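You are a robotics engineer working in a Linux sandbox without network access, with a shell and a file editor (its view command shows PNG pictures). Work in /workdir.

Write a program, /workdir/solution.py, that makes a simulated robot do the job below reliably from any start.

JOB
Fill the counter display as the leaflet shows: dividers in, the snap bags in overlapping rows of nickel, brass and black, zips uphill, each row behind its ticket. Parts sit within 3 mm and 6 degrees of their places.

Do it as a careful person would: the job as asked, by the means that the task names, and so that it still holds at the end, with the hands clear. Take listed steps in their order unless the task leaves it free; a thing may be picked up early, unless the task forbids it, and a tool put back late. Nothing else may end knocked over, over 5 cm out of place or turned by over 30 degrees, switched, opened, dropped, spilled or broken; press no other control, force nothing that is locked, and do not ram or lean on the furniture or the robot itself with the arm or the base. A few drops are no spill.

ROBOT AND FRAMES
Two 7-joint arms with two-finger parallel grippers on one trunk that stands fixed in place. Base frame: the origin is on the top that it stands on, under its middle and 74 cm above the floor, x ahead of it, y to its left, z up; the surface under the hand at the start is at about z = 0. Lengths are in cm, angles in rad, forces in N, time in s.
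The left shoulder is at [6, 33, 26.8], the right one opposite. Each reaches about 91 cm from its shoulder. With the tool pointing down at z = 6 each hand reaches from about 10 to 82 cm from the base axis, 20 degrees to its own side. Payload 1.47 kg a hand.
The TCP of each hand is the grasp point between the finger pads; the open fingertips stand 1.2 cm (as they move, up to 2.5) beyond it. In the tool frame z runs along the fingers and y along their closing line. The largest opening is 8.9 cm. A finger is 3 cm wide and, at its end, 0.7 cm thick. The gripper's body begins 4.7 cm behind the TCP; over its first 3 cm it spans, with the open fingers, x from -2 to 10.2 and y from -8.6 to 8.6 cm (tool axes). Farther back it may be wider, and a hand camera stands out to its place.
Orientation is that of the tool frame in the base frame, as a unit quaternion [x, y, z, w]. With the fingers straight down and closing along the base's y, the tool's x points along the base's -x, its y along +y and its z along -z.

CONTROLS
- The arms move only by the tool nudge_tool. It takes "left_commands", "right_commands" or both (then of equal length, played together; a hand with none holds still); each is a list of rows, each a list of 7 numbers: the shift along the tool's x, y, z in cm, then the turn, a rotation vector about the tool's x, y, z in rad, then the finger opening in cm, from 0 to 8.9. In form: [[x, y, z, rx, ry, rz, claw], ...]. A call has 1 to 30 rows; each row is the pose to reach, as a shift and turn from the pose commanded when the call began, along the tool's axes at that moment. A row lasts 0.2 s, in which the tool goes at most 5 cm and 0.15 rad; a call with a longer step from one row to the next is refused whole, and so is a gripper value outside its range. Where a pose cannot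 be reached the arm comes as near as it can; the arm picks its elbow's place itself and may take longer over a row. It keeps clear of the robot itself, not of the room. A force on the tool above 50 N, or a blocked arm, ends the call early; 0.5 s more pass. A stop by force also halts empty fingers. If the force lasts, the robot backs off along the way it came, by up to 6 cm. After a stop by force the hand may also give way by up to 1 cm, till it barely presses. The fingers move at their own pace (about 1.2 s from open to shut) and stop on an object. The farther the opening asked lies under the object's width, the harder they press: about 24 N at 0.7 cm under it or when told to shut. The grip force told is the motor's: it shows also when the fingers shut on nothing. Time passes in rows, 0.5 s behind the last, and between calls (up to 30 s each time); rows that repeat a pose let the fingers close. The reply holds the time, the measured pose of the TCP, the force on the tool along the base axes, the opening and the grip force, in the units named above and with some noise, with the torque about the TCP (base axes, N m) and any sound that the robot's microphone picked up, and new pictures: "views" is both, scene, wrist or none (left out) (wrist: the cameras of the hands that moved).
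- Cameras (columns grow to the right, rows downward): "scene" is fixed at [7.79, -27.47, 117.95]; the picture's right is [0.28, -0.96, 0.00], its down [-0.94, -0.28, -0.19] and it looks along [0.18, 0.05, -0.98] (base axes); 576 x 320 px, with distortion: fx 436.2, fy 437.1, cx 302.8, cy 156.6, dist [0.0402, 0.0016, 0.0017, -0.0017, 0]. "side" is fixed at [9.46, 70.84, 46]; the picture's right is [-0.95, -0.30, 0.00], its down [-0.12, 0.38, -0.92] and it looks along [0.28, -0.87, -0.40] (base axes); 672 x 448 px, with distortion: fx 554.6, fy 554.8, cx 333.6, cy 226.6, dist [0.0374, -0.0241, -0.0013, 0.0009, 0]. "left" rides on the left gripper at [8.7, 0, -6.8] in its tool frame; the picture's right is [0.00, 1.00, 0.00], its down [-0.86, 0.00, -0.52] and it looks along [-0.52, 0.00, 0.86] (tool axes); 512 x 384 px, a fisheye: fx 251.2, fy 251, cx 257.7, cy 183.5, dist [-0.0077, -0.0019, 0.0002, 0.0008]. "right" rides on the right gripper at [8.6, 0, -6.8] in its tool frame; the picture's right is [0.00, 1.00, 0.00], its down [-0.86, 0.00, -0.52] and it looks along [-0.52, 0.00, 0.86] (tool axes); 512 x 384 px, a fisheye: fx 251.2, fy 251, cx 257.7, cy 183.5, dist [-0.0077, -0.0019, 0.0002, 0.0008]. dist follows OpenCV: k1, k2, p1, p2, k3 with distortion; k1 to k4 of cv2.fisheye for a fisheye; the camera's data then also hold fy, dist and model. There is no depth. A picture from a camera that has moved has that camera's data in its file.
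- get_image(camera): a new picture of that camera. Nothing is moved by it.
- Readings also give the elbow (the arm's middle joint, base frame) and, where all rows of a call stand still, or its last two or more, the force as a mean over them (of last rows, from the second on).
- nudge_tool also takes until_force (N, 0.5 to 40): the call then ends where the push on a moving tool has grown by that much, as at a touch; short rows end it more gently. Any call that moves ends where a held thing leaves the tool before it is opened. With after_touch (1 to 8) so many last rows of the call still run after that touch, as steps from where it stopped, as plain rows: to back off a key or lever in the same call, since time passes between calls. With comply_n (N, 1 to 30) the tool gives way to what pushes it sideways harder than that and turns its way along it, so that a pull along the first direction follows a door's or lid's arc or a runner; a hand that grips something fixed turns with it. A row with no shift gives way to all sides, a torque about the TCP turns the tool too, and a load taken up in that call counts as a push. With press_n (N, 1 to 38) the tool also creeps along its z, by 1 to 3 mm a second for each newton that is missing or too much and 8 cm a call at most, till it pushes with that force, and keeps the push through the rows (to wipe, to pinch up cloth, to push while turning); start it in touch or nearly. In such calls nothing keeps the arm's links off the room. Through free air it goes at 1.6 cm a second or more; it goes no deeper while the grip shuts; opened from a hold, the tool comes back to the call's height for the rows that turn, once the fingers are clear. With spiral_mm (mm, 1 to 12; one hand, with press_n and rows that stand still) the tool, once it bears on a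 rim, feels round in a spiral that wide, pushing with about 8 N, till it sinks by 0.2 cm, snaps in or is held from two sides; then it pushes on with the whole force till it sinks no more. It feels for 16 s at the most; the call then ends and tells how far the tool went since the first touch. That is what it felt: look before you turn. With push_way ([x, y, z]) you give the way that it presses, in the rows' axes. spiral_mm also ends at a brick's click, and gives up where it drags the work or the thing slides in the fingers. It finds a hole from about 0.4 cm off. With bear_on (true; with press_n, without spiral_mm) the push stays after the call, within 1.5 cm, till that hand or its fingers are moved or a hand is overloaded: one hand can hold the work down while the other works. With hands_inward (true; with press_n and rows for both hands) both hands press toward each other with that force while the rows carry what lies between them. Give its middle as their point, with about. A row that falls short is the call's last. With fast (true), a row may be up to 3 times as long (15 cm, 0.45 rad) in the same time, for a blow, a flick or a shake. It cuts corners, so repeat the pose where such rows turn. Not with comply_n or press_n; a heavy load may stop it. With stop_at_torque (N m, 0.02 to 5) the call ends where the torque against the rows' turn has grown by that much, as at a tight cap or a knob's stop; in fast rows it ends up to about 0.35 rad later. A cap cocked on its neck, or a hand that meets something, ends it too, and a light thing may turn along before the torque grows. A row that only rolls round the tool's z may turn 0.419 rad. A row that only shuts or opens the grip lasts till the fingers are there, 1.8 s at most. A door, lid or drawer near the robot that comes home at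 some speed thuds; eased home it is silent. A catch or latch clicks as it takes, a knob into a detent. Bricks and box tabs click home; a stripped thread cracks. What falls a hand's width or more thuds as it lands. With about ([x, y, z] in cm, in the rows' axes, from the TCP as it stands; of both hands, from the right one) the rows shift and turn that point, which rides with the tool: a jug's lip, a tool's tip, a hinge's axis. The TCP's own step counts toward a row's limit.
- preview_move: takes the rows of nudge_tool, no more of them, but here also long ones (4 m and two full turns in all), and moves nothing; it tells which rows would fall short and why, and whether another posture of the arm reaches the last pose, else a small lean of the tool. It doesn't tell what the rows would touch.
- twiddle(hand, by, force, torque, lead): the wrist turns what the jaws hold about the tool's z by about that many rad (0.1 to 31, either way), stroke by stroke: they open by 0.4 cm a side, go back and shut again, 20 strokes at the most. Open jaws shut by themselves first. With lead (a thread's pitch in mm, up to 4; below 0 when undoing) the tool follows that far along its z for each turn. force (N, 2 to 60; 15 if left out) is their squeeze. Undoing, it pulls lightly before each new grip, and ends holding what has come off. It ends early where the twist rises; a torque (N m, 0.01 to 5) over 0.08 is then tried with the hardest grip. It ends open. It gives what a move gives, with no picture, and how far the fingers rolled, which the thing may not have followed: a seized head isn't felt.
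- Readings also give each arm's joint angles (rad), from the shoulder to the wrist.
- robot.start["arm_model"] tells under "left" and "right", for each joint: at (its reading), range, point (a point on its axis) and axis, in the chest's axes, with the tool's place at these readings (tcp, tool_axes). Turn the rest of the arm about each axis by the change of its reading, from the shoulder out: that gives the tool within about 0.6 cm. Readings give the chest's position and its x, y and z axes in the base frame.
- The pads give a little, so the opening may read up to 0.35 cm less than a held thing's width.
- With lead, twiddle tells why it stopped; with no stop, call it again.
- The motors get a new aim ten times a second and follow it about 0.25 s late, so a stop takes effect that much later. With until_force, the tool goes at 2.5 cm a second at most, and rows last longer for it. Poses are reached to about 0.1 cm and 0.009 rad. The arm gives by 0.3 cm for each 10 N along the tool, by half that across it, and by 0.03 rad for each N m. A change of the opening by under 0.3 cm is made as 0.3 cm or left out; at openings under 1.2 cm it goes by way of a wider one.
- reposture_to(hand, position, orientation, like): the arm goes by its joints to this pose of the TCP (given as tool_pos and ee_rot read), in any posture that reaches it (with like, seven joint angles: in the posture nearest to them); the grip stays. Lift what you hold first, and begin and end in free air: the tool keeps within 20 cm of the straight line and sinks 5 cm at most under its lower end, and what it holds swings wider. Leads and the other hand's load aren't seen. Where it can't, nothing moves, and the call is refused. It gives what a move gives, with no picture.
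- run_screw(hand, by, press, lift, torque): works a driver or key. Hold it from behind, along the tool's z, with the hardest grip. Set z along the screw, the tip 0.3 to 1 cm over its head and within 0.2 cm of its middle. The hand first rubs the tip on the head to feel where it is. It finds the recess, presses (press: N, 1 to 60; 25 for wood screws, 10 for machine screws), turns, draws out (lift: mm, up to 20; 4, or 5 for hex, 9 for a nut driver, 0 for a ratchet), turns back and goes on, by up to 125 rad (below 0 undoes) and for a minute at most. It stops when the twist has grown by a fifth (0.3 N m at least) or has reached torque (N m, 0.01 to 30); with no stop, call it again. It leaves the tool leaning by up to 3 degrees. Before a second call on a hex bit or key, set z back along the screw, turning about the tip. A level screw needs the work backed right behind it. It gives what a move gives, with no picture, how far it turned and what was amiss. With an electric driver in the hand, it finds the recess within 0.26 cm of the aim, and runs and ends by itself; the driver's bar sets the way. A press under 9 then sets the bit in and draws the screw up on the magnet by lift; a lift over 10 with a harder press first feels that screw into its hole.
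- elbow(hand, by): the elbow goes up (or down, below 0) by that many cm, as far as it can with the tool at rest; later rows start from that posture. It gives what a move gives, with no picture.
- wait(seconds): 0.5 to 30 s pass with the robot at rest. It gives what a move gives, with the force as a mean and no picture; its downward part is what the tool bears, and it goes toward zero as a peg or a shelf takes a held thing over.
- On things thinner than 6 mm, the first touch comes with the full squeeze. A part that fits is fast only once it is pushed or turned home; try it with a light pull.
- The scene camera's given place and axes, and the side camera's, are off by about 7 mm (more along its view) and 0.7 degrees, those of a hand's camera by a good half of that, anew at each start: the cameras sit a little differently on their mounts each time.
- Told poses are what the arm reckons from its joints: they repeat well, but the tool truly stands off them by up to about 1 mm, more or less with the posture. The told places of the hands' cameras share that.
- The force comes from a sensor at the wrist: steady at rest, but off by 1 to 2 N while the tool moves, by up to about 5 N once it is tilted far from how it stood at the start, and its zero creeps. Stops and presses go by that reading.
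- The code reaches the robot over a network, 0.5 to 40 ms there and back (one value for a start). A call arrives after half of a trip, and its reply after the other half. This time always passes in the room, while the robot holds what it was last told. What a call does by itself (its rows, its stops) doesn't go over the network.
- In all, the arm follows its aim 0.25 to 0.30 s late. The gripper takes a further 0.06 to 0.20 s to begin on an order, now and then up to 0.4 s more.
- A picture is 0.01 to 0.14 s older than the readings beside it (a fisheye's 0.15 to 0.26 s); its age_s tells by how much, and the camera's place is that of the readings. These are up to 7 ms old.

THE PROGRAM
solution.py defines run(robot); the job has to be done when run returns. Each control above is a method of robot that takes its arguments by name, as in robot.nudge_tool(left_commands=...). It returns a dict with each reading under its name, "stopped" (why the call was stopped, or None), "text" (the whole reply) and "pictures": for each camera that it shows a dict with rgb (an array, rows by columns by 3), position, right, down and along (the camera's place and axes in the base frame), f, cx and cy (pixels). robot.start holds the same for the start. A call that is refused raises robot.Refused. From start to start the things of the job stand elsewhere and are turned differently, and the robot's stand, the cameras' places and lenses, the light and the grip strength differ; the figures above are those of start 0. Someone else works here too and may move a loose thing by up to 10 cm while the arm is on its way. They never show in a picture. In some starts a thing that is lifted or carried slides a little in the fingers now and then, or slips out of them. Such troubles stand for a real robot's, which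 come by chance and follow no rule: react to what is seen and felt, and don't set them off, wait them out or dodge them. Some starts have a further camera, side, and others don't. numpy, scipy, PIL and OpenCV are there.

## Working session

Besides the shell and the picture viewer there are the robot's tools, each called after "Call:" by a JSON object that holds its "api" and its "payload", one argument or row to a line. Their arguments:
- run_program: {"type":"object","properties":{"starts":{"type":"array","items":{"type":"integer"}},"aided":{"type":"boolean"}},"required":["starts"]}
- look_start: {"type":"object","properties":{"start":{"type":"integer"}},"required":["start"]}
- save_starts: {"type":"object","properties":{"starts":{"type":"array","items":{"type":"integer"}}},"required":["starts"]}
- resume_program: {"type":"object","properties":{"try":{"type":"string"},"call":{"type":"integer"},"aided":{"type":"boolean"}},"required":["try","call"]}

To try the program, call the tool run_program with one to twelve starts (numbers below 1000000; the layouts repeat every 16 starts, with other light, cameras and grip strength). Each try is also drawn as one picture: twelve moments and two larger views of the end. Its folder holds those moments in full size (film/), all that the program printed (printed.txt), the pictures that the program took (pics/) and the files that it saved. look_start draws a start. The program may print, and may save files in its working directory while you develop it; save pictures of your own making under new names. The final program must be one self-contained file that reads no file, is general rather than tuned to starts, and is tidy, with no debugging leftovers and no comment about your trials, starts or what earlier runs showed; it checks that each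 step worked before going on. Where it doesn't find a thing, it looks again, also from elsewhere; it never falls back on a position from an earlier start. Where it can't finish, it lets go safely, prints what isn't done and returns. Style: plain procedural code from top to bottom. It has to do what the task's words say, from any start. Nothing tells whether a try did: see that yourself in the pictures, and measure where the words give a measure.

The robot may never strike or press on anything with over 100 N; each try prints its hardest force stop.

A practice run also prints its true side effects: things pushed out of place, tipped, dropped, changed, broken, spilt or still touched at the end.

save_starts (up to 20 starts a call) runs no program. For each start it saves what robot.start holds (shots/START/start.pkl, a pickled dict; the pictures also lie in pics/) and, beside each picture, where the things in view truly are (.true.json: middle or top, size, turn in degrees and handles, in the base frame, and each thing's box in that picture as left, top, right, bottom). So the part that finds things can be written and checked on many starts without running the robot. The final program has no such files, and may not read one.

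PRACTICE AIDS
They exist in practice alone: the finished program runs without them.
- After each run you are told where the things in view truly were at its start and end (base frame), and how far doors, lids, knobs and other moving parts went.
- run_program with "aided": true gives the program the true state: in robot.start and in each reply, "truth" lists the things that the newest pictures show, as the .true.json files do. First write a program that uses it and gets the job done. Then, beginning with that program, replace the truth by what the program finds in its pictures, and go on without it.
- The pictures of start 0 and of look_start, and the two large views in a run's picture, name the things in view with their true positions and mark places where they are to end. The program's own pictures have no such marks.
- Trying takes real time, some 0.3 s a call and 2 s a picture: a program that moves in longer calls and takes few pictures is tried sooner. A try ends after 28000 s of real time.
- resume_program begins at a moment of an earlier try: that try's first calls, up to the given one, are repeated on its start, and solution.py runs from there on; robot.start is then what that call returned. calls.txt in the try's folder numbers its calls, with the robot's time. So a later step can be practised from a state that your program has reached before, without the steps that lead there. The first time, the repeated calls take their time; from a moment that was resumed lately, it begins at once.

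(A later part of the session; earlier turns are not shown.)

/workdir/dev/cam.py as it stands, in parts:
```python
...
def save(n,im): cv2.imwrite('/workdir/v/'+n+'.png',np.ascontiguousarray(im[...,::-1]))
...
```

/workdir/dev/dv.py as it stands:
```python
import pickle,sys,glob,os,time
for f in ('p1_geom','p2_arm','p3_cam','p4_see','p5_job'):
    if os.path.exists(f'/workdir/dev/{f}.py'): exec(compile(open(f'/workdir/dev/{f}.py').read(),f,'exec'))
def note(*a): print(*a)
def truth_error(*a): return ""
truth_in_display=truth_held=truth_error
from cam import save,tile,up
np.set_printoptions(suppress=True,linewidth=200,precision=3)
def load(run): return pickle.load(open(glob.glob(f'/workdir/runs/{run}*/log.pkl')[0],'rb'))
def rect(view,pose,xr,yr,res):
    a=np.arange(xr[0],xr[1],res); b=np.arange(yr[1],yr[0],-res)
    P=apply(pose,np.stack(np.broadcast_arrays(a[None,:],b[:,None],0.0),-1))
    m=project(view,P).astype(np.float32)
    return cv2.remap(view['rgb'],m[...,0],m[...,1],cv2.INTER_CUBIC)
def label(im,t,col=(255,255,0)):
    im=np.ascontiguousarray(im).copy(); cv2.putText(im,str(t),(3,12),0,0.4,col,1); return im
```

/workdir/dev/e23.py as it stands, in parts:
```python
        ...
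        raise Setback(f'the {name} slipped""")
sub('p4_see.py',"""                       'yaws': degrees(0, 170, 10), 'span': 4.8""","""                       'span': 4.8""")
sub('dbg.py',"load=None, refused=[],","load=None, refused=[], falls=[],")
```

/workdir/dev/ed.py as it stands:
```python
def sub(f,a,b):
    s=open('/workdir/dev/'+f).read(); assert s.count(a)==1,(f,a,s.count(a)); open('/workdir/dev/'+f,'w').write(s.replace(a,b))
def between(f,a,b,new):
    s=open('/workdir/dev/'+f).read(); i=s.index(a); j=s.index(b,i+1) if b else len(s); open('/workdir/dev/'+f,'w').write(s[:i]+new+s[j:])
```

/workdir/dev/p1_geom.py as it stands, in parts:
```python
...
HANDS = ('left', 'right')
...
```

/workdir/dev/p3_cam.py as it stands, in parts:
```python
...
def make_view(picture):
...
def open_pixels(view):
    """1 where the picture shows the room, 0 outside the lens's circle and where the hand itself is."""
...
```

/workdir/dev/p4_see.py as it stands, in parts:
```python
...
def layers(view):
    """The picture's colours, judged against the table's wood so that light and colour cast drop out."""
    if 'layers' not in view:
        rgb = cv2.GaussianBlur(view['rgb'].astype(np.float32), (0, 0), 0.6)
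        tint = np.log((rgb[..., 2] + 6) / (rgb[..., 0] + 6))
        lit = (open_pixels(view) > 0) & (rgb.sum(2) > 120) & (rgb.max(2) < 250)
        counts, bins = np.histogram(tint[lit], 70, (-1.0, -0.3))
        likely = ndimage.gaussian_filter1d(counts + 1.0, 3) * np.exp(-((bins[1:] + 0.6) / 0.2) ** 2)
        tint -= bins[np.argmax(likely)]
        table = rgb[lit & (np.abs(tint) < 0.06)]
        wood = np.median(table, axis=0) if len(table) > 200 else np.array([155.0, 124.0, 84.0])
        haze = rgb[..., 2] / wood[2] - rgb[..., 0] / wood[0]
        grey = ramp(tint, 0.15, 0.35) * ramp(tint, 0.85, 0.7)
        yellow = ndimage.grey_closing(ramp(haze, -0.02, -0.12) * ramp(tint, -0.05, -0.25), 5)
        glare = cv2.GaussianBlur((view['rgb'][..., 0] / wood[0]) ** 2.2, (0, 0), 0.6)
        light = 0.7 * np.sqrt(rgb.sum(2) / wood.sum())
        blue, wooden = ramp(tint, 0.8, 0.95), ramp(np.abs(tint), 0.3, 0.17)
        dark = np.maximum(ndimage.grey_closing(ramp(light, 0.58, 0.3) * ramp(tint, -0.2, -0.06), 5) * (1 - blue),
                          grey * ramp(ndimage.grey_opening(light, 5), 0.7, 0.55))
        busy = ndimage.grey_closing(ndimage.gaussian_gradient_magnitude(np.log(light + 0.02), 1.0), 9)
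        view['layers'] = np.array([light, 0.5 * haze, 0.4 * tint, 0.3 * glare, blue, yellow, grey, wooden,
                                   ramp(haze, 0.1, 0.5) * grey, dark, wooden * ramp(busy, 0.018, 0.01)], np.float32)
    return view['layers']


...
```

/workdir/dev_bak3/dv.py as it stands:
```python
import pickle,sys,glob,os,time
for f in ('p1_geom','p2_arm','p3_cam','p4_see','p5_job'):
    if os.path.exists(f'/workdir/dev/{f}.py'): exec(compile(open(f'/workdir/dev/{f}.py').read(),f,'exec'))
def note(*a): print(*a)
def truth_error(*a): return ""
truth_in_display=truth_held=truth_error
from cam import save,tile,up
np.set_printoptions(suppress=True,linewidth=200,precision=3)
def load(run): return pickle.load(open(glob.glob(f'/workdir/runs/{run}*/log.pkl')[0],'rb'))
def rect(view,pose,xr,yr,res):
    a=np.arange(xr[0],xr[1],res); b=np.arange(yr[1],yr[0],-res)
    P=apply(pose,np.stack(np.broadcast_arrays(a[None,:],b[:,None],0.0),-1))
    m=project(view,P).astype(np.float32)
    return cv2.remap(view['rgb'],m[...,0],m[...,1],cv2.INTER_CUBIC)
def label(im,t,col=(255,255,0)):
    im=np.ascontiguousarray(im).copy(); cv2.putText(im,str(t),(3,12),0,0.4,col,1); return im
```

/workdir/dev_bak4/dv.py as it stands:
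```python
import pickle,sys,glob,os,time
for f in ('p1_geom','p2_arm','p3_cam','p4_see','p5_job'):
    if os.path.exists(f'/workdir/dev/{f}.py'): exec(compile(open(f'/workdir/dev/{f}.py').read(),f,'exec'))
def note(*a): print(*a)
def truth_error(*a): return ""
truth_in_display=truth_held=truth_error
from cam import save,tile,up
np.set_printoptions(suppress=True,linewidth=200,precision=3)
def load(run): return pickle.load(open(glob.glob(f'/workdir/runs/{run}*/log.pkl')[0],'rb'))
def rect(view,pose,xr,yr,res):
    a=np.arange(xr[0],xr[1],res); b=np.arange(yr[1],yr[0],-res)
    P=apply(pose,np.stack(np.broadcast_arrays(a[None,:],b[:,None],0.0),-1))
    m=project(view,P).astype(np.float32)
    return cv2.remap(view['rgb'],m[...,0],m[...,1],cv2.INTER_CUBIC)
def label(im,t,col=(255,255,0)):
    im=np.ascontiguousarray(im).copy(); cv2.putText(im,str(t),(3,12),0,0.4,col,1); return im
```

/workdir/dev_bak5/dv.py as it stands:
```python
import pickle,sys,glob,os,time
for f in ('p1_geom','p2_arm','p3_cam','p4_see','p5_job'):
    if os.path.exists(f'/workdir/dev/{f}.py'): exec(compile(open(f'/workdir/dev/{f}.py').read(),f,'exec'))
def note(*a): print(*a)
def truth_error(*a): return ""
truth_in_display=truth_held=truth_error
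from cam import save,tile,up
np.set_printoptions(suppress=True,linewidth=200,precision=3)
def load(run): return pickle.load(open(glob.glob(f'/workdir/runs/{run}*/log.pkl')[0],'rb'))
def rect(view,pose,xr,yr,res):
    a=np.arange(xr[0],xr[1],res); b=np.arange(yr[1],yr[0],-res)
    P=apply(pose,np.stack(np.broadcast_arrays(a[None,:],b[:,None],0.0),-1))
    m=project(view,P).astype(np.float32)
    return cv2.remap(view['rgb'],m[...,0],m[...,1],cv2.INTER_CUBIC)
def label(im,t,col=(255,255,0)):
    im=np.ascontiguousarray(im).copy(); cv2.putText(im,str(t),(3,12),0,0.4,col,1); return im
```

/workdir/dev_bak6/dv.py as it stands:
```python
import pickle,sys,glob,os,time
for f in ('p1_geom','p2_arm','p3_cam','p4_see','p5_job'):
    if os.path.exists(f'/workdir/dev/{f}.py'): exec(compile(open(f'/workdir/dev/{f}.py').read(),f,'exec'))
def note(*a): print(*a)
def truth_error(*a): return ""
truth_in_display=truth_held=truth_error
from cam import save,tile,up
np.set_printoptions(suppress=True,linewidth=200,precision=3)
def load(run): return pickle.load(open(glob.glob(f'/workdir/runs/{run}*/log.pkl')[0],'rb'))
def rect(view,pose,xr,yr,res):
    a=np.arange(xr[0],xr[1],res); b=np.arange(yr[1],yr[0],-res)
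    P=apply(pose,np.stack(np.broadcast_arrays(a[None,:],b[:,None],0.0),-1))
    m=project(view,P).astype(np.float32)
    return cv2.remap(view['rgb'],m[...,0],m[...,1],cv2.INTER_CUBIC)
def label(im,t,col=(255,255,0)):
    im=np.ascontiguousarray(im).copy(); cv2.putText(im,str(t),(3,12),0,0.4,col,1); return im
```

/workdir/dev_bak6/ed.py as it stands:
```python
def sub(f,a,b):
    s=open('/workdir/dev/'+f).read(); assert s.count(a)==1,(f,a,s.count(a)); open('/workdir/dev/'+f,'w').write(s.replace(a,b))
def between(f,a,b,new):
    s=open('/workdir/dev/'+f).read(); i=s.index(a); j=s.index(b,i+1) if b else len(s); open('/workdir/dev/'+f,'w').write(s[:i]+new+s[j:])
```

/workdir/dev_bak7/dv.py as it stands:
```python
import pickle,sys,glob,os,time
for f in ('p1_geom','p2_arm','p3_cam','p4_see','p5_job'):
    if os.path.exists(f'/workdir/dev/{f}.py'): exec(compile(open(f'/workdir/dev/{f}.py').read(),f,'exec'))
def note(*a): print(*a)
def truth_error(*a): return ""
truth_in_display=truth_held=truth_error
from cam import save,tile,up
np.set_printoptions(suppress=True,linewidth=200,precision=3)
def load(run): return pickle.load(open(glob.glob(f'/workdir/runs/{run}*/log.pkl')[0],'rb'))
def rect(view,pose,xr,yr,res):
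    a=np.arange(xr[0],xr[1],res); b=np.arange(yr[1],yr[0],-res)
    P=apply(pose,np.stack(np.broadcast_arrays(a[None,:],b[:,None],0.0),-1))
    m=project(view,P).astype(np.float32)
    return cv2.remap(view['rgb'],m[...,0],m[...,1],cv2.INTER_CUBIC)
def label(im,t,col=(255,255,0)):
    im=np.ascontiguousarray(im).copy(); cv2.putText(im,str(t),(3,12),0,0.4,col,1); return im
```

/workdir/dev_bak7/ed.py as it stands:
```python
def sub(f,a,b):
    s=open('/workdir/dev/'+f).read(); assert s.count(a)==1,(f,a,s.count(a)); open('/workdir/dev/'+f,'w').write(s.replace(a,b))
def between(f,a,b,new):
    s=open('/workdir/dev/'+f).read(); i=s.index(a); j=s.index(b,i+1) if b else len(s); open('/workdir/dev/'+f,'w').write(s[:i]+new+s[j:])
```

```bash
cd /workdir; cat > dev/rec.sh <<'E'
#!/bin/bash
for d in /workdir/runs/$1*; do echo "== $d"; grep -E "DROP|SETBACK|RECOV|GAVE|fallen \[|drag \[|pinch|hand-over|insert failed|STOP rep|stands" $d/notes.txt | sed -E 's/ +/ /g; s/ up \[[^]]*\]//; s/SETBACK the //; s/([0-9]\.[0-9]{2})[0-9]+/\1/g; s/^\[([0-9]+)\|[0-9]+\]/\1/' | cut -c1-${2:-120}; done
E
chmod +x dev/rec.sh; dev/rec.sh 034_start11[2346] 105
```

```text
== /workdir/runs/034_start112
8 DROP divider 0.6 0.78 1 4
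8 divider slipped out of the fingers
12 fallen [ 36.47 -37.71 1.56] normal [-0.63 0.54 0.56] [([49.6, -46.9, 2.7], -22.0, 0), ([36.8, -37.9, 2
12 drag [-3.54 -3.54 0.00] [ 0.02 -0.04 0.23] [0.2, 0.6, 1.4]
16 fallen [ 32.35 -39.36 1.09] normal [-0.12 0.04 0.99] [([49.6, -46.9, 2.7], -22.0, 0), ([32.8, -40.1, 1
16 drag [3.23 1.34 0.00] [ 0.01 -0.01 0.22] [-0.2, 0.1, 1.3]
20 fallen [ 35.55 -38.01 1.34] normal [-0.14 0.06 0.99] [([49.6, -46.9, 2.7], -22.0, 0), ([35.9, -38.8, 1
24 pinched 0.13 2.8 10.4 [-1.0, 0.5, 3.7]
24 hand-over True True 0.32 [1.2, 2.9, 0.5] [([49.6, -46.9, 2.7], -22.0, 0), ([32.0, 0.7, 16.6], 91.0, 45
26 stands high by -0.06
27 RECOVERED divider 3
29 DROP brass ticket 0.0 1.85 3 6
29 brass ticket slipped out of the fingers
33 fallen [ 42.48 -33.01 0.10] normal [ 0.07 -0.03 1.00] [([42.4, -33.0, 0.1], -147.0, 90)]
33 drag [ 6.47 -2.68 0.00] [-0.02 -0.04 -0.04] [0.0, 0.6, 1.0]
37 fallen [ 49.15 -35.71 0.07] normal [ 0.00 -0.05 1.00] [([49.1, -35.7, 0.1], -147.0, 90)]
37 drag [-3.54 -3.54 0.00] [ 0.05 -0.03 0.03] [0.1, 0.1, 1.2]
41 fallen [ 45.78 -39.09 0.03] normal [ 0.01 -0.06 1.00] [([45.8, -39.1, 0.1], -147.0, 90)]
41 pinch missed 0.51 5.56
41 fingers missed the brass ticket
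45 fallen [ 45.94 -38.99 0.05] normal [ 0.06 -0.02 1.00] [([45.9, -39.0, 0.1], -147.0, 90)]
45 drag [0.00 5.00 0.00] [ 0.08 -0.03 0.05] [0.1, 0.3, 0.5]
49 fallen [ 46.08 -34.25 0.05] normal [ 0.00 -0.05 1.00] [([46.1, -34.3, 0.1], -146.0, 90)]
49 drag [ 3.23 -1.34 0.00] [ 0.06 -0.02 0.06] [-0.3, 0.3, 0.4]
53 fallen [ 49.35 -35.53 0.06] normal [-0.02 -0.05 1.00] [([49.4, -35.5, 0.1], -146.0, 90)]
53 drag [-4.95 -4.95 0.00] [ 0.03 -0.04 0.03] [0.2, 0.4, -0.4]
57 fallen [ 44.71 -40.38 0.02] normal [-0.00 -0.07 1.00] [([44.7, -40.4, 0.1], -146.0, 90)]
57 pinch missed 0.60 5.6
57 fingers missed the brass ticket
57 GAVE UP no brass ticket can be found and brought to its place
67 fallen [ 35.63 -55.29 2.16] normal [ 0.97 -0.23 -0.07] [([36.0, -55.5, 2.2], -102.0, 0)]
71 fallen [ 36.05 -55.46 2.45] normal [ 0.98 -0.20 -0.00] [([36.0, -55.5, 2.2], -102.0, 0)]
73 DROP nickel ticket 0.6 0.47 1 5
73 nickel ticket slipped out of the fingers
98 fallen [ 18.21 -47.95 0.44] normal [-0.03 0.36 0.93] [([28.8, -52.0, 1.8], -97.0, 0)]
115 fallen [19.92 8.70 0.83] normal [-0.04 -0.05 1.00] [([28.8, -52.0, 1.8], -97.0, 0)]
129 stands high by -0.02
130 RECOVERED nickel ticket 1
== /workdir/runs/034_start113
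8 DROP divider 0.0 1.76 3 6
8 divider slipped out of the fingers
12 fallen [ 43.24 -44.24 0.47] normal [-0.09 0.01 1.00] [([42.4, -44.1, 0.4], 177.0, 95), ([49.5, -50.8, 
16 pinched 0.28 2.81 16.8 [-1.2, 0.2, 2.8]
16 hand-over True True 0.3 [0.9, 2.4, 1.3] [([32.0, 0.8, 16.6], -89.0, 44), ([49.5, -50.8, 2.7], -3.0, 0)
18 stands high by 0.03
19 RECOVERED divider 1
21 DROP brass ticket 0.6 0.81 2 6
21 brass ticket slipped out of the fingers
25 fallen [ 41.54 -34.06 0.07] normal [0.00 0.15 0.99] [([41.5, -34.0, 0.1], 158.0, 90)]
29 fallen [ 41.60 -34.10 0.03] normal [0.05 0.03 1.00] [([41.5, -34.0, 0.1], 158.0, 90)]
29 drag [-1.91 -4.62 0.00] [-0.05 -0.02 0.03] [0.3, 0.3, 0.7]
33 fallen [ 39.85 -38.43 0.03] normal [ 0.06 -0.04 1.00] [([39.8, -38.4, 0.1], 158.0, 90)]
33 pinch missed 0.44 5.55
33 fingers missed the brass ticket
37 fallen [ 39.74 -38.46 0.06] normal [ 0.00 -0.03 1.00] [([39.8, -38.4, 0.1], 158.0, 90)]
37 drag [6.47 2.68 0.00] [ 0.01 0.01 -0.02] [-0.1, 0.4, 0.4]
41 fallen [ 45.89 -35.94 0.05] normal [ 0.05 -0.03 1.00] [([45.8, -35.8, 0.1], 157.0, 90)]
41 pinch missed 0.47 5.55
41 fingers missed the brass ticket
45 fallen [ 45.74 -35.90 0.08] normal [-0.05 -0.00 1.00] [([45.8, -35.8, 0.1], 157.0, 90)]
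45 drag [-6.47 -2.68 0.00] [ 0.10 0.16 -0.03] [0.1, 0.5, 0.1]
49 fallen [ 39.70 -38.57 0.05] normal [ 0.07 -0.03 1.00] [([39.6, -38.5, 0.1], 157.0, 90)]
49 pinch missed 0.49 5.51
49 fingers missed the brass ticket
53 fallen [ 39.66 -38.59 -0.01] normal [ 0.01 -0.04 1.00] [([39.6, -38.5, 0.1], 157.0, 90)]
53 drag [ 0.00 -7.00 0.00] [0.03 0.07 0.08] [0.0, 0.4, 0.9]
53 GAVE UP no brass ticket can be found and brought to its place
56 DROP black ticket 0.6 0.45 2 6
56 black ticket slipped out of the fingers
60 fallen [ 35.91 -42.45 0.87] normal [0.40 0.05 0.92] [([35.9, -42.3, 1.0], 90.0, 115)]
64 fallen [ 35.85 -42.36 0.87] normal [0.40 0.03 0.91] [([35.9, -42.3, 1.0], 90.0, 115)]
64 drag [4.95 4.95 0.00] [0.08 0.01 0.73] [-0.1, 0.2, 0.6]
68 fallen [ 36.02 -42.16 0.83] normal [0.35 0.05 0.93] [([36.1, -42.1, 0.9], 92.0, 112)]
68 drag [4.95 4.95 0.00] [ 0.03 0.03 -0.38] [0.2, 0.4, 1.4]
72 fallen [ 40.61 -37.88 -0.02] normal [-0.01 0.03 1.00] [([40.6, -37.9, 0.2], 92.0, 90)]
72 drag [4.62 1.91 0.00] [0.02 0.05 0.19] [0.1, 0.5, 1.1]
76 fallen [ 44.97 -36.17 -0.02] normal [-0.01 -0.01 1.00] [([45.0, -36.1, 0.1], 93.0, 90)]
76 pinch missed 0.37 5.28
76 fingers missed the black ticket
80 fallen [ 45.07 -36.27 -0.04] normal [ 0.00 -0.01 1.00] [([45.1, -36.2, 0.1], 93.0, 90)]
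80 drag [6.47 2.68 0.00] [-0.02 -0.01 0.10] [-0.2, 0.6, 1.0]
84 fallen [ 51.24 -33.71 -0.05] normal [-0.00 -0.00 1.00] [([51.2, -33.7, 0.1], 93.0, 90)]
84 pinch missed 0.30 5.55
84 fingers missed the black ticket
88 fallen [ 51.29 -33.85 -0.07] normal [-0.01 -0.01 1.00] [([51.3, -33.8, 0.1], 93.0, 90)]
88 drag [3.54 3.54 0.00] [0.06 0.13 0.14] [-0.1, 0.3, 1.1]
88 GAVE UP no black ticket can be found and brought to its place
== /workdir/runs/034_start114
8 DROP divider 0.0 2.23 2 5
8 divider slipped out of the fingers
12 fallen [ 44.93 -42.57 1.48] normal [-0.60 -0.35 0.72] [([45.4, -42.2, 2.1], 31.0, 43), ([49.4, -46.3, 
12 drag [-0.77 1.85 0.00] [ 0.03 -0.02 1.63] [-0.7, -0.4, 1.1]
16 fallen [ 45.04 -41.17 1.28] normal [-0.61 -0.33 0.72] [([45.5, -40.8, 2.1], 29.0, 43), ([49.8, -45.7, 
16 drag [6.47 2.68 0.00] [ 0.02 -0.04 1.90] [-0.2, -0.3, 0.0]
20 fallen [ 52.22 -37.47 1.33] normal [-0.70 -0.09 0.71] [([52.8, -37.5, 2.1], 7.0, 43), ([54.8, -43.8, 2
20 drag [0.00 2.00 0.00] [ 0.01 -0.00 1.83] [-0.6, 0.2, 1.1]
24 fallen [ 52.86 -36.26 1.28] normal [-0.70 -0.06 0.72] [([53.4, -36.2, 2.1], 5.0, 43), ([55.3, -43.4, 2
24 drag [ 0.00 -2.00 0.00] [-0.00 -0.01 1.85] [-0.1, -0.1, 0.7]
28 fallen [ 53.39 -37.27 1.29] normal [-0.70 -0.06 0.71] [([53.9, -37.4, 2.1], 4.0, 43), ([55.6, -43.6, 2
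28 drag [-0.77 1.85 0.00] [ 0.04 -0.09 1.89] [0.1, 0.0, 0.8]
32 fallen [ 53.53 -36.59 1.40] normal [-0.71 -0.01 0.71] [([54.1, -36.5, 2.1], 3.0, 43), ([55.7, -43.5, 2
32 drag [-0.77 1.85 0.00] [ 0.03 -0.08 1.82] [0.3, 0.0, 1.1]
36 fallen [ 53.59 -35.99 1.38] normal [-0.71 -0.02 0.71] [([54.1, -35.9, 2.1], 3.0, 43), ([55.8, -43.5, 2
36 drag [-0.77 1.85 0.00] [ 0.02 -0.02 1.68] [0.0, -0.2, 0.2]
36 GAVE UP no divider can be found and brought to its place
51 DROP black ticket 0.3 0.81 2 6
51 black ticket slipped out of the fingers
55 fallen [ 37.01 -32.99 -0.02] normal [-0.01 -0.02 1.00] [([37.0, -32.9, 0.1], -86.0, 90)]
55 drag [ 6.47 -2.68 0.00] [ 0.08 -0.02 0.09] [0.2, 0.1, 1.1]
59 fallen [ 43.03 -35.36 -0.12] normal [-0.01 -0.02 1.00] [([43.0, -35.4, 0.1], -86.0, 90)]
63 pinched 0.48 5.91 12.1 [0.4, -1.9, 4.8]
63 black ticket slipped out of the fingers
67 fallen [ 42.74 -35.12 -0.02] normal [-0.00 -0.01 1.00] [([42.7, -35.1, 0.1], -86.0, 90)]
67 pinched 0.35 6.0 14.5 [0.3, -1.8, 5.1]
67 hand-over True True 0.21 [1.2, 4.0, -0.6] [([32.0, 0.3, 15.8], 0.0, 45)]
69 stands high by 0.00
70 RECOVERED black ticket 3
75 fallen [ 34.10 -53.02 2.41] normal [ 1.00 0.08 -0.02] [([34.1, -53.0, 2.2], -86.0, 0)]
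77 DROP nickel ticket 0.3 0.85 2 6
77 nickel ticket slipped out of the fingers
81 fallen [ 28.57 -37.98 0.13] normal [ 0.05 -0.03 1.00] [([28.5, -37.9, 0.1], -84.0, 90)]
81 pinch missed 0.75 5.61
81 fingers missed the nickel ticket
85 fallen [ 28.54 -37.96 0.13] normal [-0.03 -0.03 1.00] [([28.5, -37.9, 0.1], -84.0, 90)]
85 drag [-1.91 -4.62 0.00] [-0.00 -0.04 -0.08] [0.7, -0.4, 1.4]
89 fallen [ 27.09 -41.92 0.15] normal [-0.01 -0.03 1.00] [([27.1, -41.8, 0.1], -84.0, 90)]
89 pinch missed 0.25 5.43
89 fingers missed the nickel ticket
93 fallen [ 27.14 -42.00 0.11] normal [-0.01 -0.04 1.00] [([27.1, -41.9, 0.1], -84.0, 90)]
93 drag [ 1.34 -3.23 0.00] [ 0.01 0.03 -0.03] [0.7, -0.4, 1.3]
97 fallen [ 28.31 -44.68 0.17] normal [-0.03 -0.05 1.00] [([28.3, -44.6, 0.1], -83.0, 90)]
97 pinch missed 0.27 5.55
97 fingers missed the nickel ticket
101 fallen [ 28.31 -44.69 0.20] normal [-0.02 -0.04 1.00] [([28.3, -44.6, 0.1], -83.0, 90)]
101 drag [ 0.00 -7.00 0.00] [-0.08 0.00 -0.12] [0.8, -0.5, 1.2]
105 fallen [ 28.65 -51.07 0.18] normal [ 0.04 -0.02 1.00] [([28.6, -51.0, 0.1], -83.0, 90)]
105 pinch missed 0.27 5.4
105 fingers missed the nickel ticket
105 GAVE UP no nickel ticket can be found and brought to its place
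== /workdir/runs/034_start116
12 GAVE UP the display is nowhere to be seen
```

```bash
cd /workdir; dev/rec.sh 034_start1[12][789024] 95 | grep -v -E "slipped|fingers missed" | awk '/pinch missed/{if(++m>1){skip=1}} /DROP|==/{m=0;skip=0} /RECOV|GAVE|pinched/{skip=0} !skip' | sed -n '/start117/,$p' | sed -E 's/\[ ?-?0\.[0-9]+ +-?0\.[0-9]+ +(-?[0-9.]+)\] \[.*/dz \1/; s/normal //' | head -190
```

```text
== /workdir/runs/034_start117
8 DROP divider 0.3 0.95 1 5
12 fallen [ 41.87 -39.25 3.85] [-1.00 -0.02 -0.05] [([40.1, -45.4, 2.7], 2.0, 0), ([41.8
15 stands high by -0.02
16 RECOVERED divider 1
24 DROP brass ticket 0.0 2.50 3 6
32 stands high by -0.05
33 RECOVERED brass ticket 1
36 DROP black ticket 0.0 1.99 2 5
40 fallen [ 27.97 -45.15 -0.03] dz 1.00
44 pinch missed 0.37 5.59
48 fallen [ 27.98 -45.13 0.01] dz 1.00
48 drag [-4.95 -4.95 0.00] dz 0.05
52 fallen [ 23.39 -49.82 0.01] dz 1.00
68 GAVE UP no black ticket can be found and brought to its place
== /workdir/runs/034_start118
8 DROP divider 0.6 0.80 1 5
12 fallen [ 37.97 -32.21 3.02] dz 0.96
16 pinched -1.15e-14 2.79 13.9 [0.4, 0.2, 0.7]
16 hand-over True True 0.31 [-0.3, -0.2, -0.2] [([42.6, -48.2, 2.7], -12.0, 0), ([32.1, 0.7, 16
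18 stands high by 0.01
19 RECOVERED divider 1
25 DROP brass ticket 0.0 1.23 2 5
29 fallen [ 31.31 -38.12 2.49] dz 0.04
33 stands high by -0.09
34 RECOVERED brass ticket 1
40 fallen [ 16.00 -47.72 0.72] dz 0.98
56 fallen [ 44.75 -41.22 1.81] dz 0.12
63 fallen [ 44.80 -41.23 1.82] dz 0.11
76 fallen [ 44.98 -41.33 1.78] dz 0.02
80 GAVE UP no nickel ticket can be found and brought to its place
== /workdir/runs/034_start119
8 DROP divider 0.3 0.47 2 6
12 fallen [ 37.52 -35.41 2.62] dz 0.98
16 pinched 0.29 2.8 13.3 [-0.1, 0.1, 0.3]
16 hand-over True True 0.32 [-0.1, 1.4, 0.7] [([39.0, -48.0, 2.7], 0.0, 0), ([32.0, 0.7, 16.5],
18 stands high by 0.03
19 RECOVERED divider 1
27 DROP brass ticket 0.0 2.99 1 4
31 fallen [ 35.43 -34.41 1.18] dz 0.96
31 drag [-4.95 -4.95 0.00] dz 0.00
35 fallen [ 30.69 -38.92 1.01] dz 0.96
35 drag [5.00 0.00 0.00] dz 0.18
39 fallen [ 33.61 -39.16 1.02] dz 0.96
39 drag [-7.00 0.00 0.00] dz 0.18
43 fallen [ 28.38 -39.78 1.07] dz 0.96
43 drag [6.47 2.68 0.00] dz 0.16
47 fallen [ 29.11 -39.52 0.99] dz 0.96
47 pinch missed 0.45 5.6
51 fallen [ 29.19 -39.50 0.93] dz 0.96
51 drag [5.00 0.00 0.00] dz 0.20
55 fallen [ 32.59 -39.74 0.94] dz 0.96
55 drag [-4.62 1.91 0.00] dz 0.23
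55 GAVE UP no brass ticket can be found and brought to its place
58 DROP black ticket 0.3 0.81 2 5
62 fallen [ 35.75 -39.13 0.31] dz 0.99
62 pinched 0.29 5.92 10.1 [-1.0, 2.4, 5.1]
62 hand-over True True 0.2 [0.8, 2.8, 0.8] [([32.0, 0.2, 15.6], 0.0, 44)]
62 left hand can't get there
137 GAVE UP no black ticket can be found and brought to its place
== /workdir/runs/034_start120
8 DROP divider 0.0 2.34 3 6
12 fallen [ 39.08 -43.60 0.18] dz 1.00
16 pinched 0.45 2.79 13.6 [0.5, 0.7, 2.7]
16 hand-over True True 0.33 [1.2, 3.5, -0.3] [([43.3, -49.6, 2.7], -23.0, 0), ([32.0, 0.9, 16.4
18 stands high by 0.06
19 RECOVERED divider 1
24 DROP black ticket 0.0 2.43 1 4
30 black ticket is no longer where it was
58 GAVE UP no black ticket can be found and brought to its place
61 DROP nickel ticket 0.3 0.61 3 7
65 fallen [ 30.26 -39.10 0.61] dz 0.99
65 drag [-5.00 0.00 0.00] dz -0.14
69 fallen [ 26.72 -39.33 0.33] dz 1.00
69 pinch missed 0.23 5.52
73 fallen [ 26.76 -39.18 0.25] dz 1.00
73 drag [-7.00 0.00 0.00] dz -0.19
76 fallen [ 23.05 -39.07 0.23] dz 1.00
86 GAVE UP no nickel ticket can be found and brought to its place
== /workdir/runs/034_start122
8 DROP divider 0.6 0.85 3 7
12 fallen [ 32.71 -27.50 3.00] dz 0.95
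16 pinch missed 2.21 4.16
20 fallen [ 32.72 -27.38 2.93] dz 0.96
40 GAVE UP no divider can be found and brought to its place
42 DROP nickel ticket 0.3 0.50 1 5
46 fallen [ 30.08 -43.38 0.42] dz 1.00
46 drag [-5.00 0.00 0.00] dz 0.04
50 fallen [ 26.84 -43.47 0.19] dz 1.00
50 pinch missed 0.22 5.56
54 fallen [ 26.89 -43.46 0.22] dz 1.00
54 drag [1.85 0.77 0.00] dz -0.15
58 fallen [ 28.46 -42.81 0.18] dz 1.00
70 GAVE UP no nickel ticket can be found and brought to its place
73 DROP black ticket 0.0 2.72 2 5
77 fallen [ 26.04 -36.37 -0.02] dz 1.00
77 drag [-4.62 -1.91 0.00] dz 0.09
81 fallen [ 22.12 -38.07 -0.05] dz 1.00
81 pinched 0.37 5.72 6.2 [0.3, -2.7, 14.2]
85 fallen [ 22.12 -38.16 0.01] dz 1.00
85 pinched 0.28 5.67 5.3 [-0.5, -0.7, 13.4]
89 fallen [ 22.16 -38.21 -0.02] dz 1.00
89 pinched 0.33 5.72 6.4 [-1.4, -0.5, 14.2]
93 fallen [ 22.22 -38.26 0.02] dz 1.00
93 pinched 0.29 5.72 6.7 [-1.2, -0.8, 14.2]
97 fallen [ 22.26 -38.31 -0.00] dz 1.00
97 pinched 0.29 5.72 5.8 [-2.0, -2.4, 15.4]
101 fallen [ 22.36 -38.36 -0.03] dz 1.00
101 pinched 0.34 5.72 6.3 [-0.5, 0.4, 12.5]
101 GAVE UP no black ticket can be found and brought to its place
== /workdir/runs/034_start124
8 DROP divider 0.0 1.85 3 6
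12 fallen [ 48.68 -41.47 0.49] dz 1.00
16 pinched 0.26 2.79 10.0 [0.5, -1.1, 1.8]
16 hand-over True True 0.32 [0.6, 2.5, -0.1] [([41.6, -49.3, 2.7], -6.0, 0), ([32.0, 0.7, 16.5]
18 stands high by 0.01
19 RECOVERED divider 1
23 DROP black ticket 0.6 0.62 3 7
27 fallen [ 38.82 -25.05 1.85] dz 0.93
27 pinch missed 2.45 7.35
31 fallen [ 38.79 -25.07 1.83] dz 0.93
51 GAVE UP no black ticket can be found and brought to its place
54 DROP brass ticket 0.6 0.56 2 5
58 fallen [ 39.84 -27.09 2.98] dz 0.98
58 pinch missed 0.75 5.53
62 fallen [ 39.78 -27.03 2.91] dz 0.97
82 GAVE UP no brass ticket can be found and brought to its place
```

```bash
cd /workdir; cat runs/034_start116/notes.txt | cut -c1-200; cd dev; python3 - <<'E'
from dv import *
L=load('034_start116')
import json
ims=[cv2.resize(e['view']['rgb'],(384,288)) for e in L[:3]]
sc=cv2.imread(sorted(glob.glob('/workdir/runs/034_start116/pics/*scene.png'))[0])[...,::-1]
save('a',np.hstack(ims+[cv2.resize(sc,(518,288))]))
E
```

```text
[12|88] GAVE UP the display is nowhere to be seen
```

View /workdir/v/a.png

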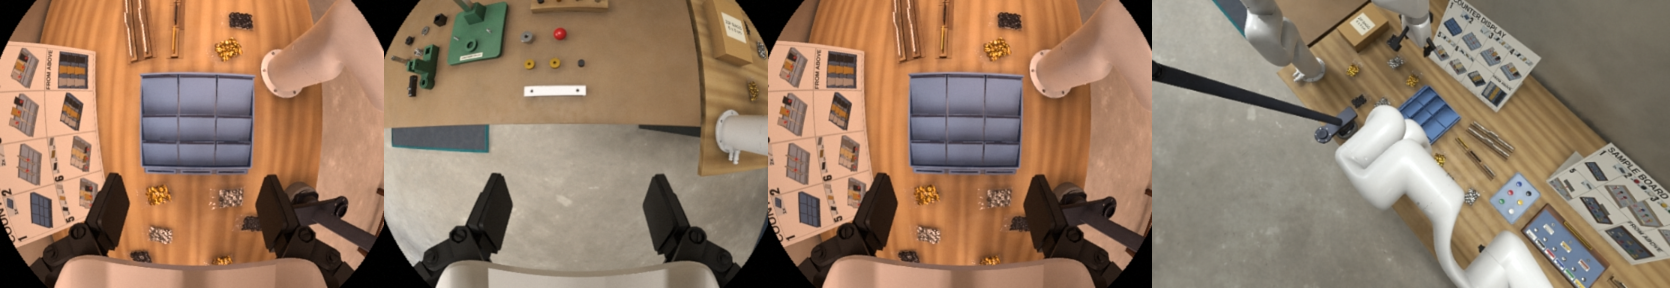

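```bash
cd /workdir/dev; cat > t48.py <<'E'
from dv import *
def info(v):
    rgb = cv2.GaussianBlur(v['rgb'].astype(np.float32), (0, 0), 0.6)
    tint = np.log((rgb[..., 2] + 6) / (rgb[..., 0] + 6))
    lit = (open_pixels(v) > 0) & (rgb.sum(2) > 120) & (rgb.max(2) < 250)
    counts, bins = np.histogram(tint[lit], 70, (-1.0, -0.3))
    likely = ndimage.gaussian_filter1d(counts + 1.0, 3) * np.exp(-((bins[1:] + 0.6) / 0.2) ** 2)
    old = bins[np.argmax(likely)]
    counts, bins = np.histogram(tint[lit], 140, (-1.6, -0.2))
    s = ndimage.gaussian_filter1d(counts + 0.0, 3)
    peaks = np.flatnonzero((s >= ndimage.maximum_filter1d(s, 21)) & (s > 0.2 * s.max()))
    return old, bins[peaks[0]]
seen=set()
for d in sorted(glob.glob('/workdir/runs/0[23]*'))[::-1]:
    s=d.split('start')[1]
    if s in seen or not os.path.exists(d+'/log.pkl'): continue
    L=pickle.load(open(d+'/log.pkl','rb'))
    if len(L)<10: continue
    seen.add(s)
    o=''
    for h in HANDS:
        R=np.array([info(e['view']) for e in L[::max(1,len(L)//14)] if e['view']['hand']==h])
        if len(R)>2: o+=' %s old %.2f..%.2f new %.2f..%.2f diff %.2f'%(h[0],R[:,0].min(),R[:,0].max(),R[:,1].min(),R[:,1].max(),np.abs(R[:,0]-R[:,1]).max()) if np.abs(R[:,0]-R[:,1]).max()>0.06 else ' %s %.2f..%.2f'%(h[0],R[:,1].min(),R[:,1].max())
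    print(s+o,end=' |' if 'old' not in o else '\n')
E
python3 t48.py
```

```text
126 r -0.54..-0.49 |124 r -0.55..-0.51 |122 r -0.59..-0.56 |121 r -0.57..-0.52 |120 r -0.59..-0.55 |119 r old -0.49..-0.43 new -0.47..-0.39 diff 0.06
118 r -0.56..-0.51 |117 r -0.60..-0.51 |116 l -0.64..-0.51 r old -0.49..-0.47 new -0.91..-0.90 diff 0.43
114 r -0.56..-0.52 |113 r -0.57..-0.53 |112 r -0.56..-0.53 |65 l -0.64..-0.59 r -0.61..-0.58 |98 r -0.66..-0.59 |97 r -0.67..-0.63 |96 r -0.66..-0.62 |111 r -0.47..-0.39 |108 r -0.59..-0.54 |106 r -0.65..-0.60 |105 r -0.56..-0.53 |104 r -0.53..-0.48 |103 r -0.65..-0.61 |102 r -0.66..-0.62 |101 r -0.62..-0.52 |100 r -0.65..-0.58 |83 l -0.53..-0.50 |74 r -0.68..-0.64 |71 r -0.64..-0.61 |69 r -0.62..-0.59 |68 r -0.79..-0.75 |66 r -0.63..-0.59 |64 r -0.63..-0.60 |62 r -0.52..-0.48 |60 r -0.70..-0.66 |56 r -0.53..-0.50 |54 r -0.56..-0.51 |67 l -0.61..-0.56 |61 r -0.69..-0.63 |58 r -0.66..-0.61 |55 r -0.63..-0.58 |53 r -0.61..-0.57 |50 r -0.59..-0.53 |49 r -0.60..-0.54 |48 r -0.56..-0.51 |51 l -0.61..-0.57 |45 r -0.55..-0.49 |43 r -0.61..-0.56 |42 r -0.63..-0.59 |41 r -0.70..-0.63 |36 r -0.66..-0.61 |35 l -0.52..-0.47 |31 r -0.67..-0.62 |28 r -0.48..-0.41 |22 r -0.59..-0.54 |
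```

```bash
cd /workdir/dev; cat > t48.py <<'E'
from dv import *
def info(v):
    rgb = cv2.GaussianBlur(v['rgb'].astype(np.float32), (0, 0), 0.6)
    tint = np.log((rgb[..., 2] + 6) / (rgb[..., 0] + 6))
    lit = (open_pixels(v) > 0) & (rgb.sum(2) > 120) & (rgb.max(2) < 250)
    counts, bins = np.histogram(tint[lit], 160, (-1.5, 0.1))
    s = ndimage.gaussian_filter1d(counts + 0.0, 3)
    return [bins[np.argmax((s >= ndimage.maximum_filter1d(s, 21)) & (s >= k * s.max()))] for k in (0.05,0.1,0.2,0.35,0.5)]
def one(d):
    L=pickle.load(open(d+'/log.pkl','rb')); bad=np.zeros(6,int)
    for h in HANDS:
        R=np.array([info(e['view']) for e in L if e['view']['hand']==h])
        if len(R)>2: bad+=np.r_[(np.abs(R-np.median(R[:,2]))>0.12).sum(0),len(R)]
    return bad
import multiprocessing as mp
D=[d for d in sorted(glob.glob('/workdir/runs/02[78]*')+glob.glob('/workdir/runs/03[14]*')) if os.path.exists(d+'/log.pkl')]
print(np.sum(mp.Pool(2).map(one,D),0))
S=[]
for k in range(16):
    s=pickle.load(open('/workdir/shots/%d/start.pkl'%k,'rb')); S.append(info(make_view(s['pictures']['scene'])))
print(np.array(S).T.round(2))
E
python3 t48.py
```

```text
[ 254   33    4    5   10 3373]
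[[-0.6  -0.44 -0.55 -0.45 -0.64 -0.59 -0.53 -0.58 -0.54 -0.54 -0.57 -0.48 -0.55 -0.59 -0.63 -0.7 ]
 [-0.6  -0.44 -0.55 -0.45 -0.64 -0.59 -0.53 -0.58 -0.54 -0.54 -0.57 -0.48 -0.55 -0.59 -0.63 -0.7 ]
 [-0.6  -0.44 -0.55 -0.45 -0.64 -0.59 -0.53 -0.58 -0.54 -0.54 -0.57 -0.48 -0.55 -0.59 -0.63 -0.7 ]
 [-0.6  -0.44 -0.13 -0.45 -0.16 -0.14 -0.53 -0.58 -0.54 -0.54 -0.57 -0.48 -0.55 -0.19 -0.63 -0.7 ]
 [-0.6  -0.44 -0.13 -0.45 -0.16 -0.14 -0.53 -0.19 -0.14 -0.54 -0.57 -0.48 -0.55 -0.19 -0.63 -0.24]]
```

```bash
cd /workdir/dev; cat > e24.py <<'E'
from ed import *
between('p4_see.py',"        counts, bins = np.histogram","        table = rgb","""        counts, bins = np.histogram(tint[lit], 160, (-1.5, 0.1))
        counts = ndimage.gaussian_filter1d(counts.astype(float), 3)
        tint -= bins[np.argmax((counts >= ndimage.maximum_filter1d(counts, 21)) & (counts >= 0.18 * counts.max()))]
""")
sub('p4_see.py','''"""The picture's colours, judged against the table's wood so that light and colour cast drop out."""''','''"""The picture's colours, judged against the wood (its warmest common tint) so that light and colour cast drop out."""''')
E
python3 e24.py; cd ..; sed -n '/RECOVERED brass/,$p' runs/034_start118/notes.txt | grep -v route | cut -c1-170 | head -24; echo; sed -n '/DROP black/,/GAVE/p' runs/034_start120/notes.txt | grep -v route | cut -c1-170 | head -24; sed -n '/DROP black/,/GAVE/p' runs/034_start119/notes.txt | cut -c1-220 | sed -n '5,24p'
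```

```text
[34|295] RECOVERED brass ticket 1
[34|295] guesses nickel ticket ['0.76 (5,4)', '0.74 (44,-41)', '0.69 (43,-45)', '0.68 (41,-55)', '0.66 (42,-49)']
[35|299]   plate 0.00 0 [ 28.09 -30.93   0.00] err [-25.79  -4.76] -90.0
[35|299]   plate 0.00 0 [ 43.53 -44.45   0.00] err [-12.54  10.91] -10.3
[35|299]   plate 0.75 6 [ 42.45 -50.51  -0.00] err [-6.47  9.94] -15.1
[40|319]   plate? 0.58 33 [ 16.00 -47.72   0.72] [ 0.23  0.96 -0.18] ink 0.121 0.063 1.11
[40|319]   plate? 0.51 30 [ 16.17 -47.70   0.90] [ 0.16  0.97 -0.18] ink 0.120 0.066 1.12
[40|319]   fallen [ 16.00 -47.72   0.72] up [ 0.23  0.96 -0.18] normal [-0.00  0.19  0.98] [([32.4, -56.8, 2.2], -91.0, 0)]
[44|342]   plate? 0.50 44 [ 15.84 -48.10   0.93] [-0.26 -0.96 -0.07] ink 0.112 0.092 1.02
[44|342]   plate? 0.46 35 [ 15.80 -57.72   0.50] [-0.32 -0.95 -0.01] ink 0.194 0.182 1.19
[45|350]   plate 0.27 3 [11.27  5.94 -0.00] err [-62.37 -22.22] -87.2
[45|350]   plate 0.00 0 [-7.86 14.34  0.00] err [-70.43 -41.50] -72.0
[49|369]   plate? 0.46 36 [12.23  2.68  0.37] [ 0.10 -0.98  0.16] ink 0.130 0.119 1.07
[49|369]   plate? 0.45 40 [ 11.05 -11.62   0.77] [ 0.32 -0.82  0.47] ink 0.187 0.160 1.11
[50|376]   plate 0.73 8 [ 44.56 -41.71   0.00] err [-15.30  11.89] -10.8
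[50|376] nickel ticket at [ 44.56 -41.71   0.00] plan right [ 0.00  0.00 -1.00] [-0.22 -0.08  0.00  2.47 -0.00  0.75 -1.59]
[51|381]   plate 1.00 5 [ 44.38 -41.67  -0.00] err [-15.33  11.71] -11.1
[51|388]   missed 0.28
[51|391] SETBACK the fingers missed the nickel ticket
[52|394]   plate 0.00 0 [ 40.76 -31.13   0.00] err [-25.81   7.91] 86.0
[52|394]   plate 0.00 0 [ 43.76 -31.13   0.00] err [-25.87  10.91] 83.0
[52|394]   plate 0.00 0 [ 36.95 -31.19   0.00] err [-25.68   4.10] 86.0
[56|409]   plate? 0.69 25 [ 44.75 -41.22   1.81] [ 0.12 -0.02  0.99] ink 0.105 0.000 1.18
[56|409]   plate? 0.47 38 [ 54.87 -44.44   2.87] [0.02 1.00 0.00] ink 0.332 0.026 0.86

[24|213] DROP black ticket 0.0 2.4345914143520933 1 4
[24|216] SETBACK the black ticket slipped out of the fingers
[24|216] SLIP black ticket tool [ 34.25 -38.24  13.04] lifts 2
[24|216]    after scene [('black ticket', [33.8, -44.6, 3.4], -97.0, 0)]
[24|216]    after right [('black ticket', [33.8, -44.6, 3.4], -97.0, 0)]
[28|230]   plate? 0.51 38 [ 23.44 -47.74   0.81] [ 0.36  0.90 -0.22] ink 0.119 0.107 0.97
[28|230]   plate? 0.89 32 [ 33.71 -44.60   3.25] [ 0.02 -0.01  1.00] ink 0.138 0.000 1.28
[28|230]   plate? 0.51 36 [ 24.31 -47.54   2.57] [-0.31 -0.89  0.33] ink 0.170 0.116 0.91
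[28|230]   plate? 0.55 22 [ 30.22 -32.53   1.08] [ 0.12 -0.24  0.96] ink 0.052 0.000 1.10
[28|230]   plate? 0.42 32 [ 30.54 -34.62   4.23] [ 0.01  0.80 -0.60] ink 0.028 0.027 0.96
[28|230]   plate? 0.44 27 [ 25.63 -47.20   3.14] [ 0.69 -0.65 -0.32] ink 0.096 0.090 1.05
[28|230]   plate? 0.62 20 [ 44.87 -33.57   1.19] [0.02 0.04 1.00] ink 0.013 0.000 1.05
[29|235]   plate 0.73 8 [ 32.91 -44.71  -0.00] err [ 0.22 -0.87] -0.8
[29|235] black ticket at [ 32.91 -44.71   0.00] plan right [ 0.00  0.00 -1.00] [-0.41 -0.44  0.00  2.80 -0.00  0.78  1.30]
[30|241]   plate 0.00 0 [ 32.91 -44.71   0.00] err [ 0.22 -0.87] -0.8
[30|241] SETBACK the black ticket is no longer where it was
[31|244]   plate 0.73 8 [ 33.02 -43.96  -0.00] err [-0.54 -0.86] -1.0
[31|244] black ticket at [ 33.02 -43.96   0.00] plan right [ 0.00  0.00 -1.00] [-0.39 -0.45  0.00  2.81 -0.00  0.78  1.32]
[32|248]   plate 0.00 0 [ 33.02 -43.96   0.00] err [-0.54 -0.86] -1.0
[32|254]   missed 0.36
[32|257] SETBACK the fingers missed the black ticket
[33|260]   plate 0.73 8 [ 32.19 -43.93  -0.00] err [-0.44 -0.89] -0.4
[33|260] black ticket at [ 32.19 -43.93   0.00] plan right [ 0.00  0.00 -1.00] [-0.40 -0.49  0.00  2.83 -0.00  0.79  1.34]
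[34|265]   plate 0.00 0 [ 32.19 -43.93   0.00] err [-0.44 -0.89] -0.4
[58|527]    after scene [('black ticket', [35.7, -39.1, 0.3], -84.0, 83)]
[58|527]    after right [('black ticket', [35.7, -39.1, 0.3], -84.0, 83)]
[62|542]   plate? 1.00 88 [ 35.75 -39.13   0.31] [0.99 0.09 0.12] ink 0.174 0.025 1.48
[62|542]   fallen [ 35.75 -39.13   0.31] up [0.99 0.09 0.12] normal [-0.12 -0.00  0.99] [([35.7, -39.1, 0.3], -84.0, 83)]
[62|554]   lower short 0.29 [-0.4, -0.3, 1.8]
[62|556]   pinched 0.2918648255117706 5.92 10.1 [-1.0, 2.4, 5.1]
[62|559] REFUSED reposture_to it found no way there; nothing moved [ 1.55 -0.88 -1.35  2.56  2.05 -1.05 -2.27] [ 0.70 -0.30  0.00  2.72  1.33  0.59 -1.99] [32.00 -1.82 16.27]
[62|560] REFUSED reposture_to it found no way there; nothing moved [ 1.15 -0.60 -0.69  2.64  1.67 -0.24 -2.12] [ 0.70 -0.30  0.00  2.72  1.33  0.59 -1.99] [32.00 -1.82 16.27]
[62|565]   route 2 [ 0.43 -0.63  0.00  2.75  0.96  0.90 -0.16]
[62|573]   hand-over True True 0.2 [0.8, 2.8, 0.8] [([32.0, 0.2, 15.6], 0.0, 44)]
[62|576]   route 2 [-1.35 -0.10  0.00  1.85 -0.00  1.38 -1.49]
[62|582] REFUSED reposture_to it found no way there; nothing moved [ 0.57 -0.34  0.11  2.71  1.31  0.64 -0.37] [ 1.31  0.64  0.00  1.45  0.00  1.05 -0.15] [ 20.28 -28.01  12.25]
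[62|583] REFUSED reposture_to it found no way there; nothing moved [ 0.92  0.15  0.08  2.08  0.65  0.85 -0.26] [ 1.31  0.64  0.00  1.45  0.00  1.05 -0.15] [ 20.28 -28.01  12.25]
[62|584] REFUSED reposture_to it found no way there; nothing moved [ 1.05  0.40  0.11  1.76  0.29  0.95 -0.18] [ 1.31  0.64  0.00  1.45  0.00  1.05 -0.15] [ 20.28 -28.01  12.25]
[62|584] REFUSED reposture_to it found no way there; nothing moved [ 1.05  0.40  0.11  1.76  0.29  0.95 -0.18] [ 0.82  0.76  0.70  1.43 -0.51  1.13  0.14] [ 20.28 -28.01  12.25]
[62|586] REFUSED reposture_to it found no way there; nothing moved [ 0.94  0.58  0.40  1.59 -0.10  1.04 -0.02] [ 0.82  0.76  0.70  1.43 -0.51  1.13  0.14] [ 20.28 -28.01  12.25]
[62|586] REFUSED reposture_to it found no way there; nothing moved [ 0.94  0.58  0.40  1.59 -0.10  1.04 -0.02] [ 1.31  0.64  0.00  1.45  0.00  1.05 -0.15] [ 20.28 -28.01  12.25]
[62|586] REFUSED reposture_to it found no way there; nothing moved [ 0.94  0.58  0.40  1.59 -0.10  1.04 -0.02] [ 0.82  0.76  0.70  1.43 -0.51  1.13  0.14] [ 20.28 -28.01  12.25]
[62|586] SETBACK the left hand can't get there
[62|590]   lower short 1.50 [0.0, 0.4, 0.7]
```

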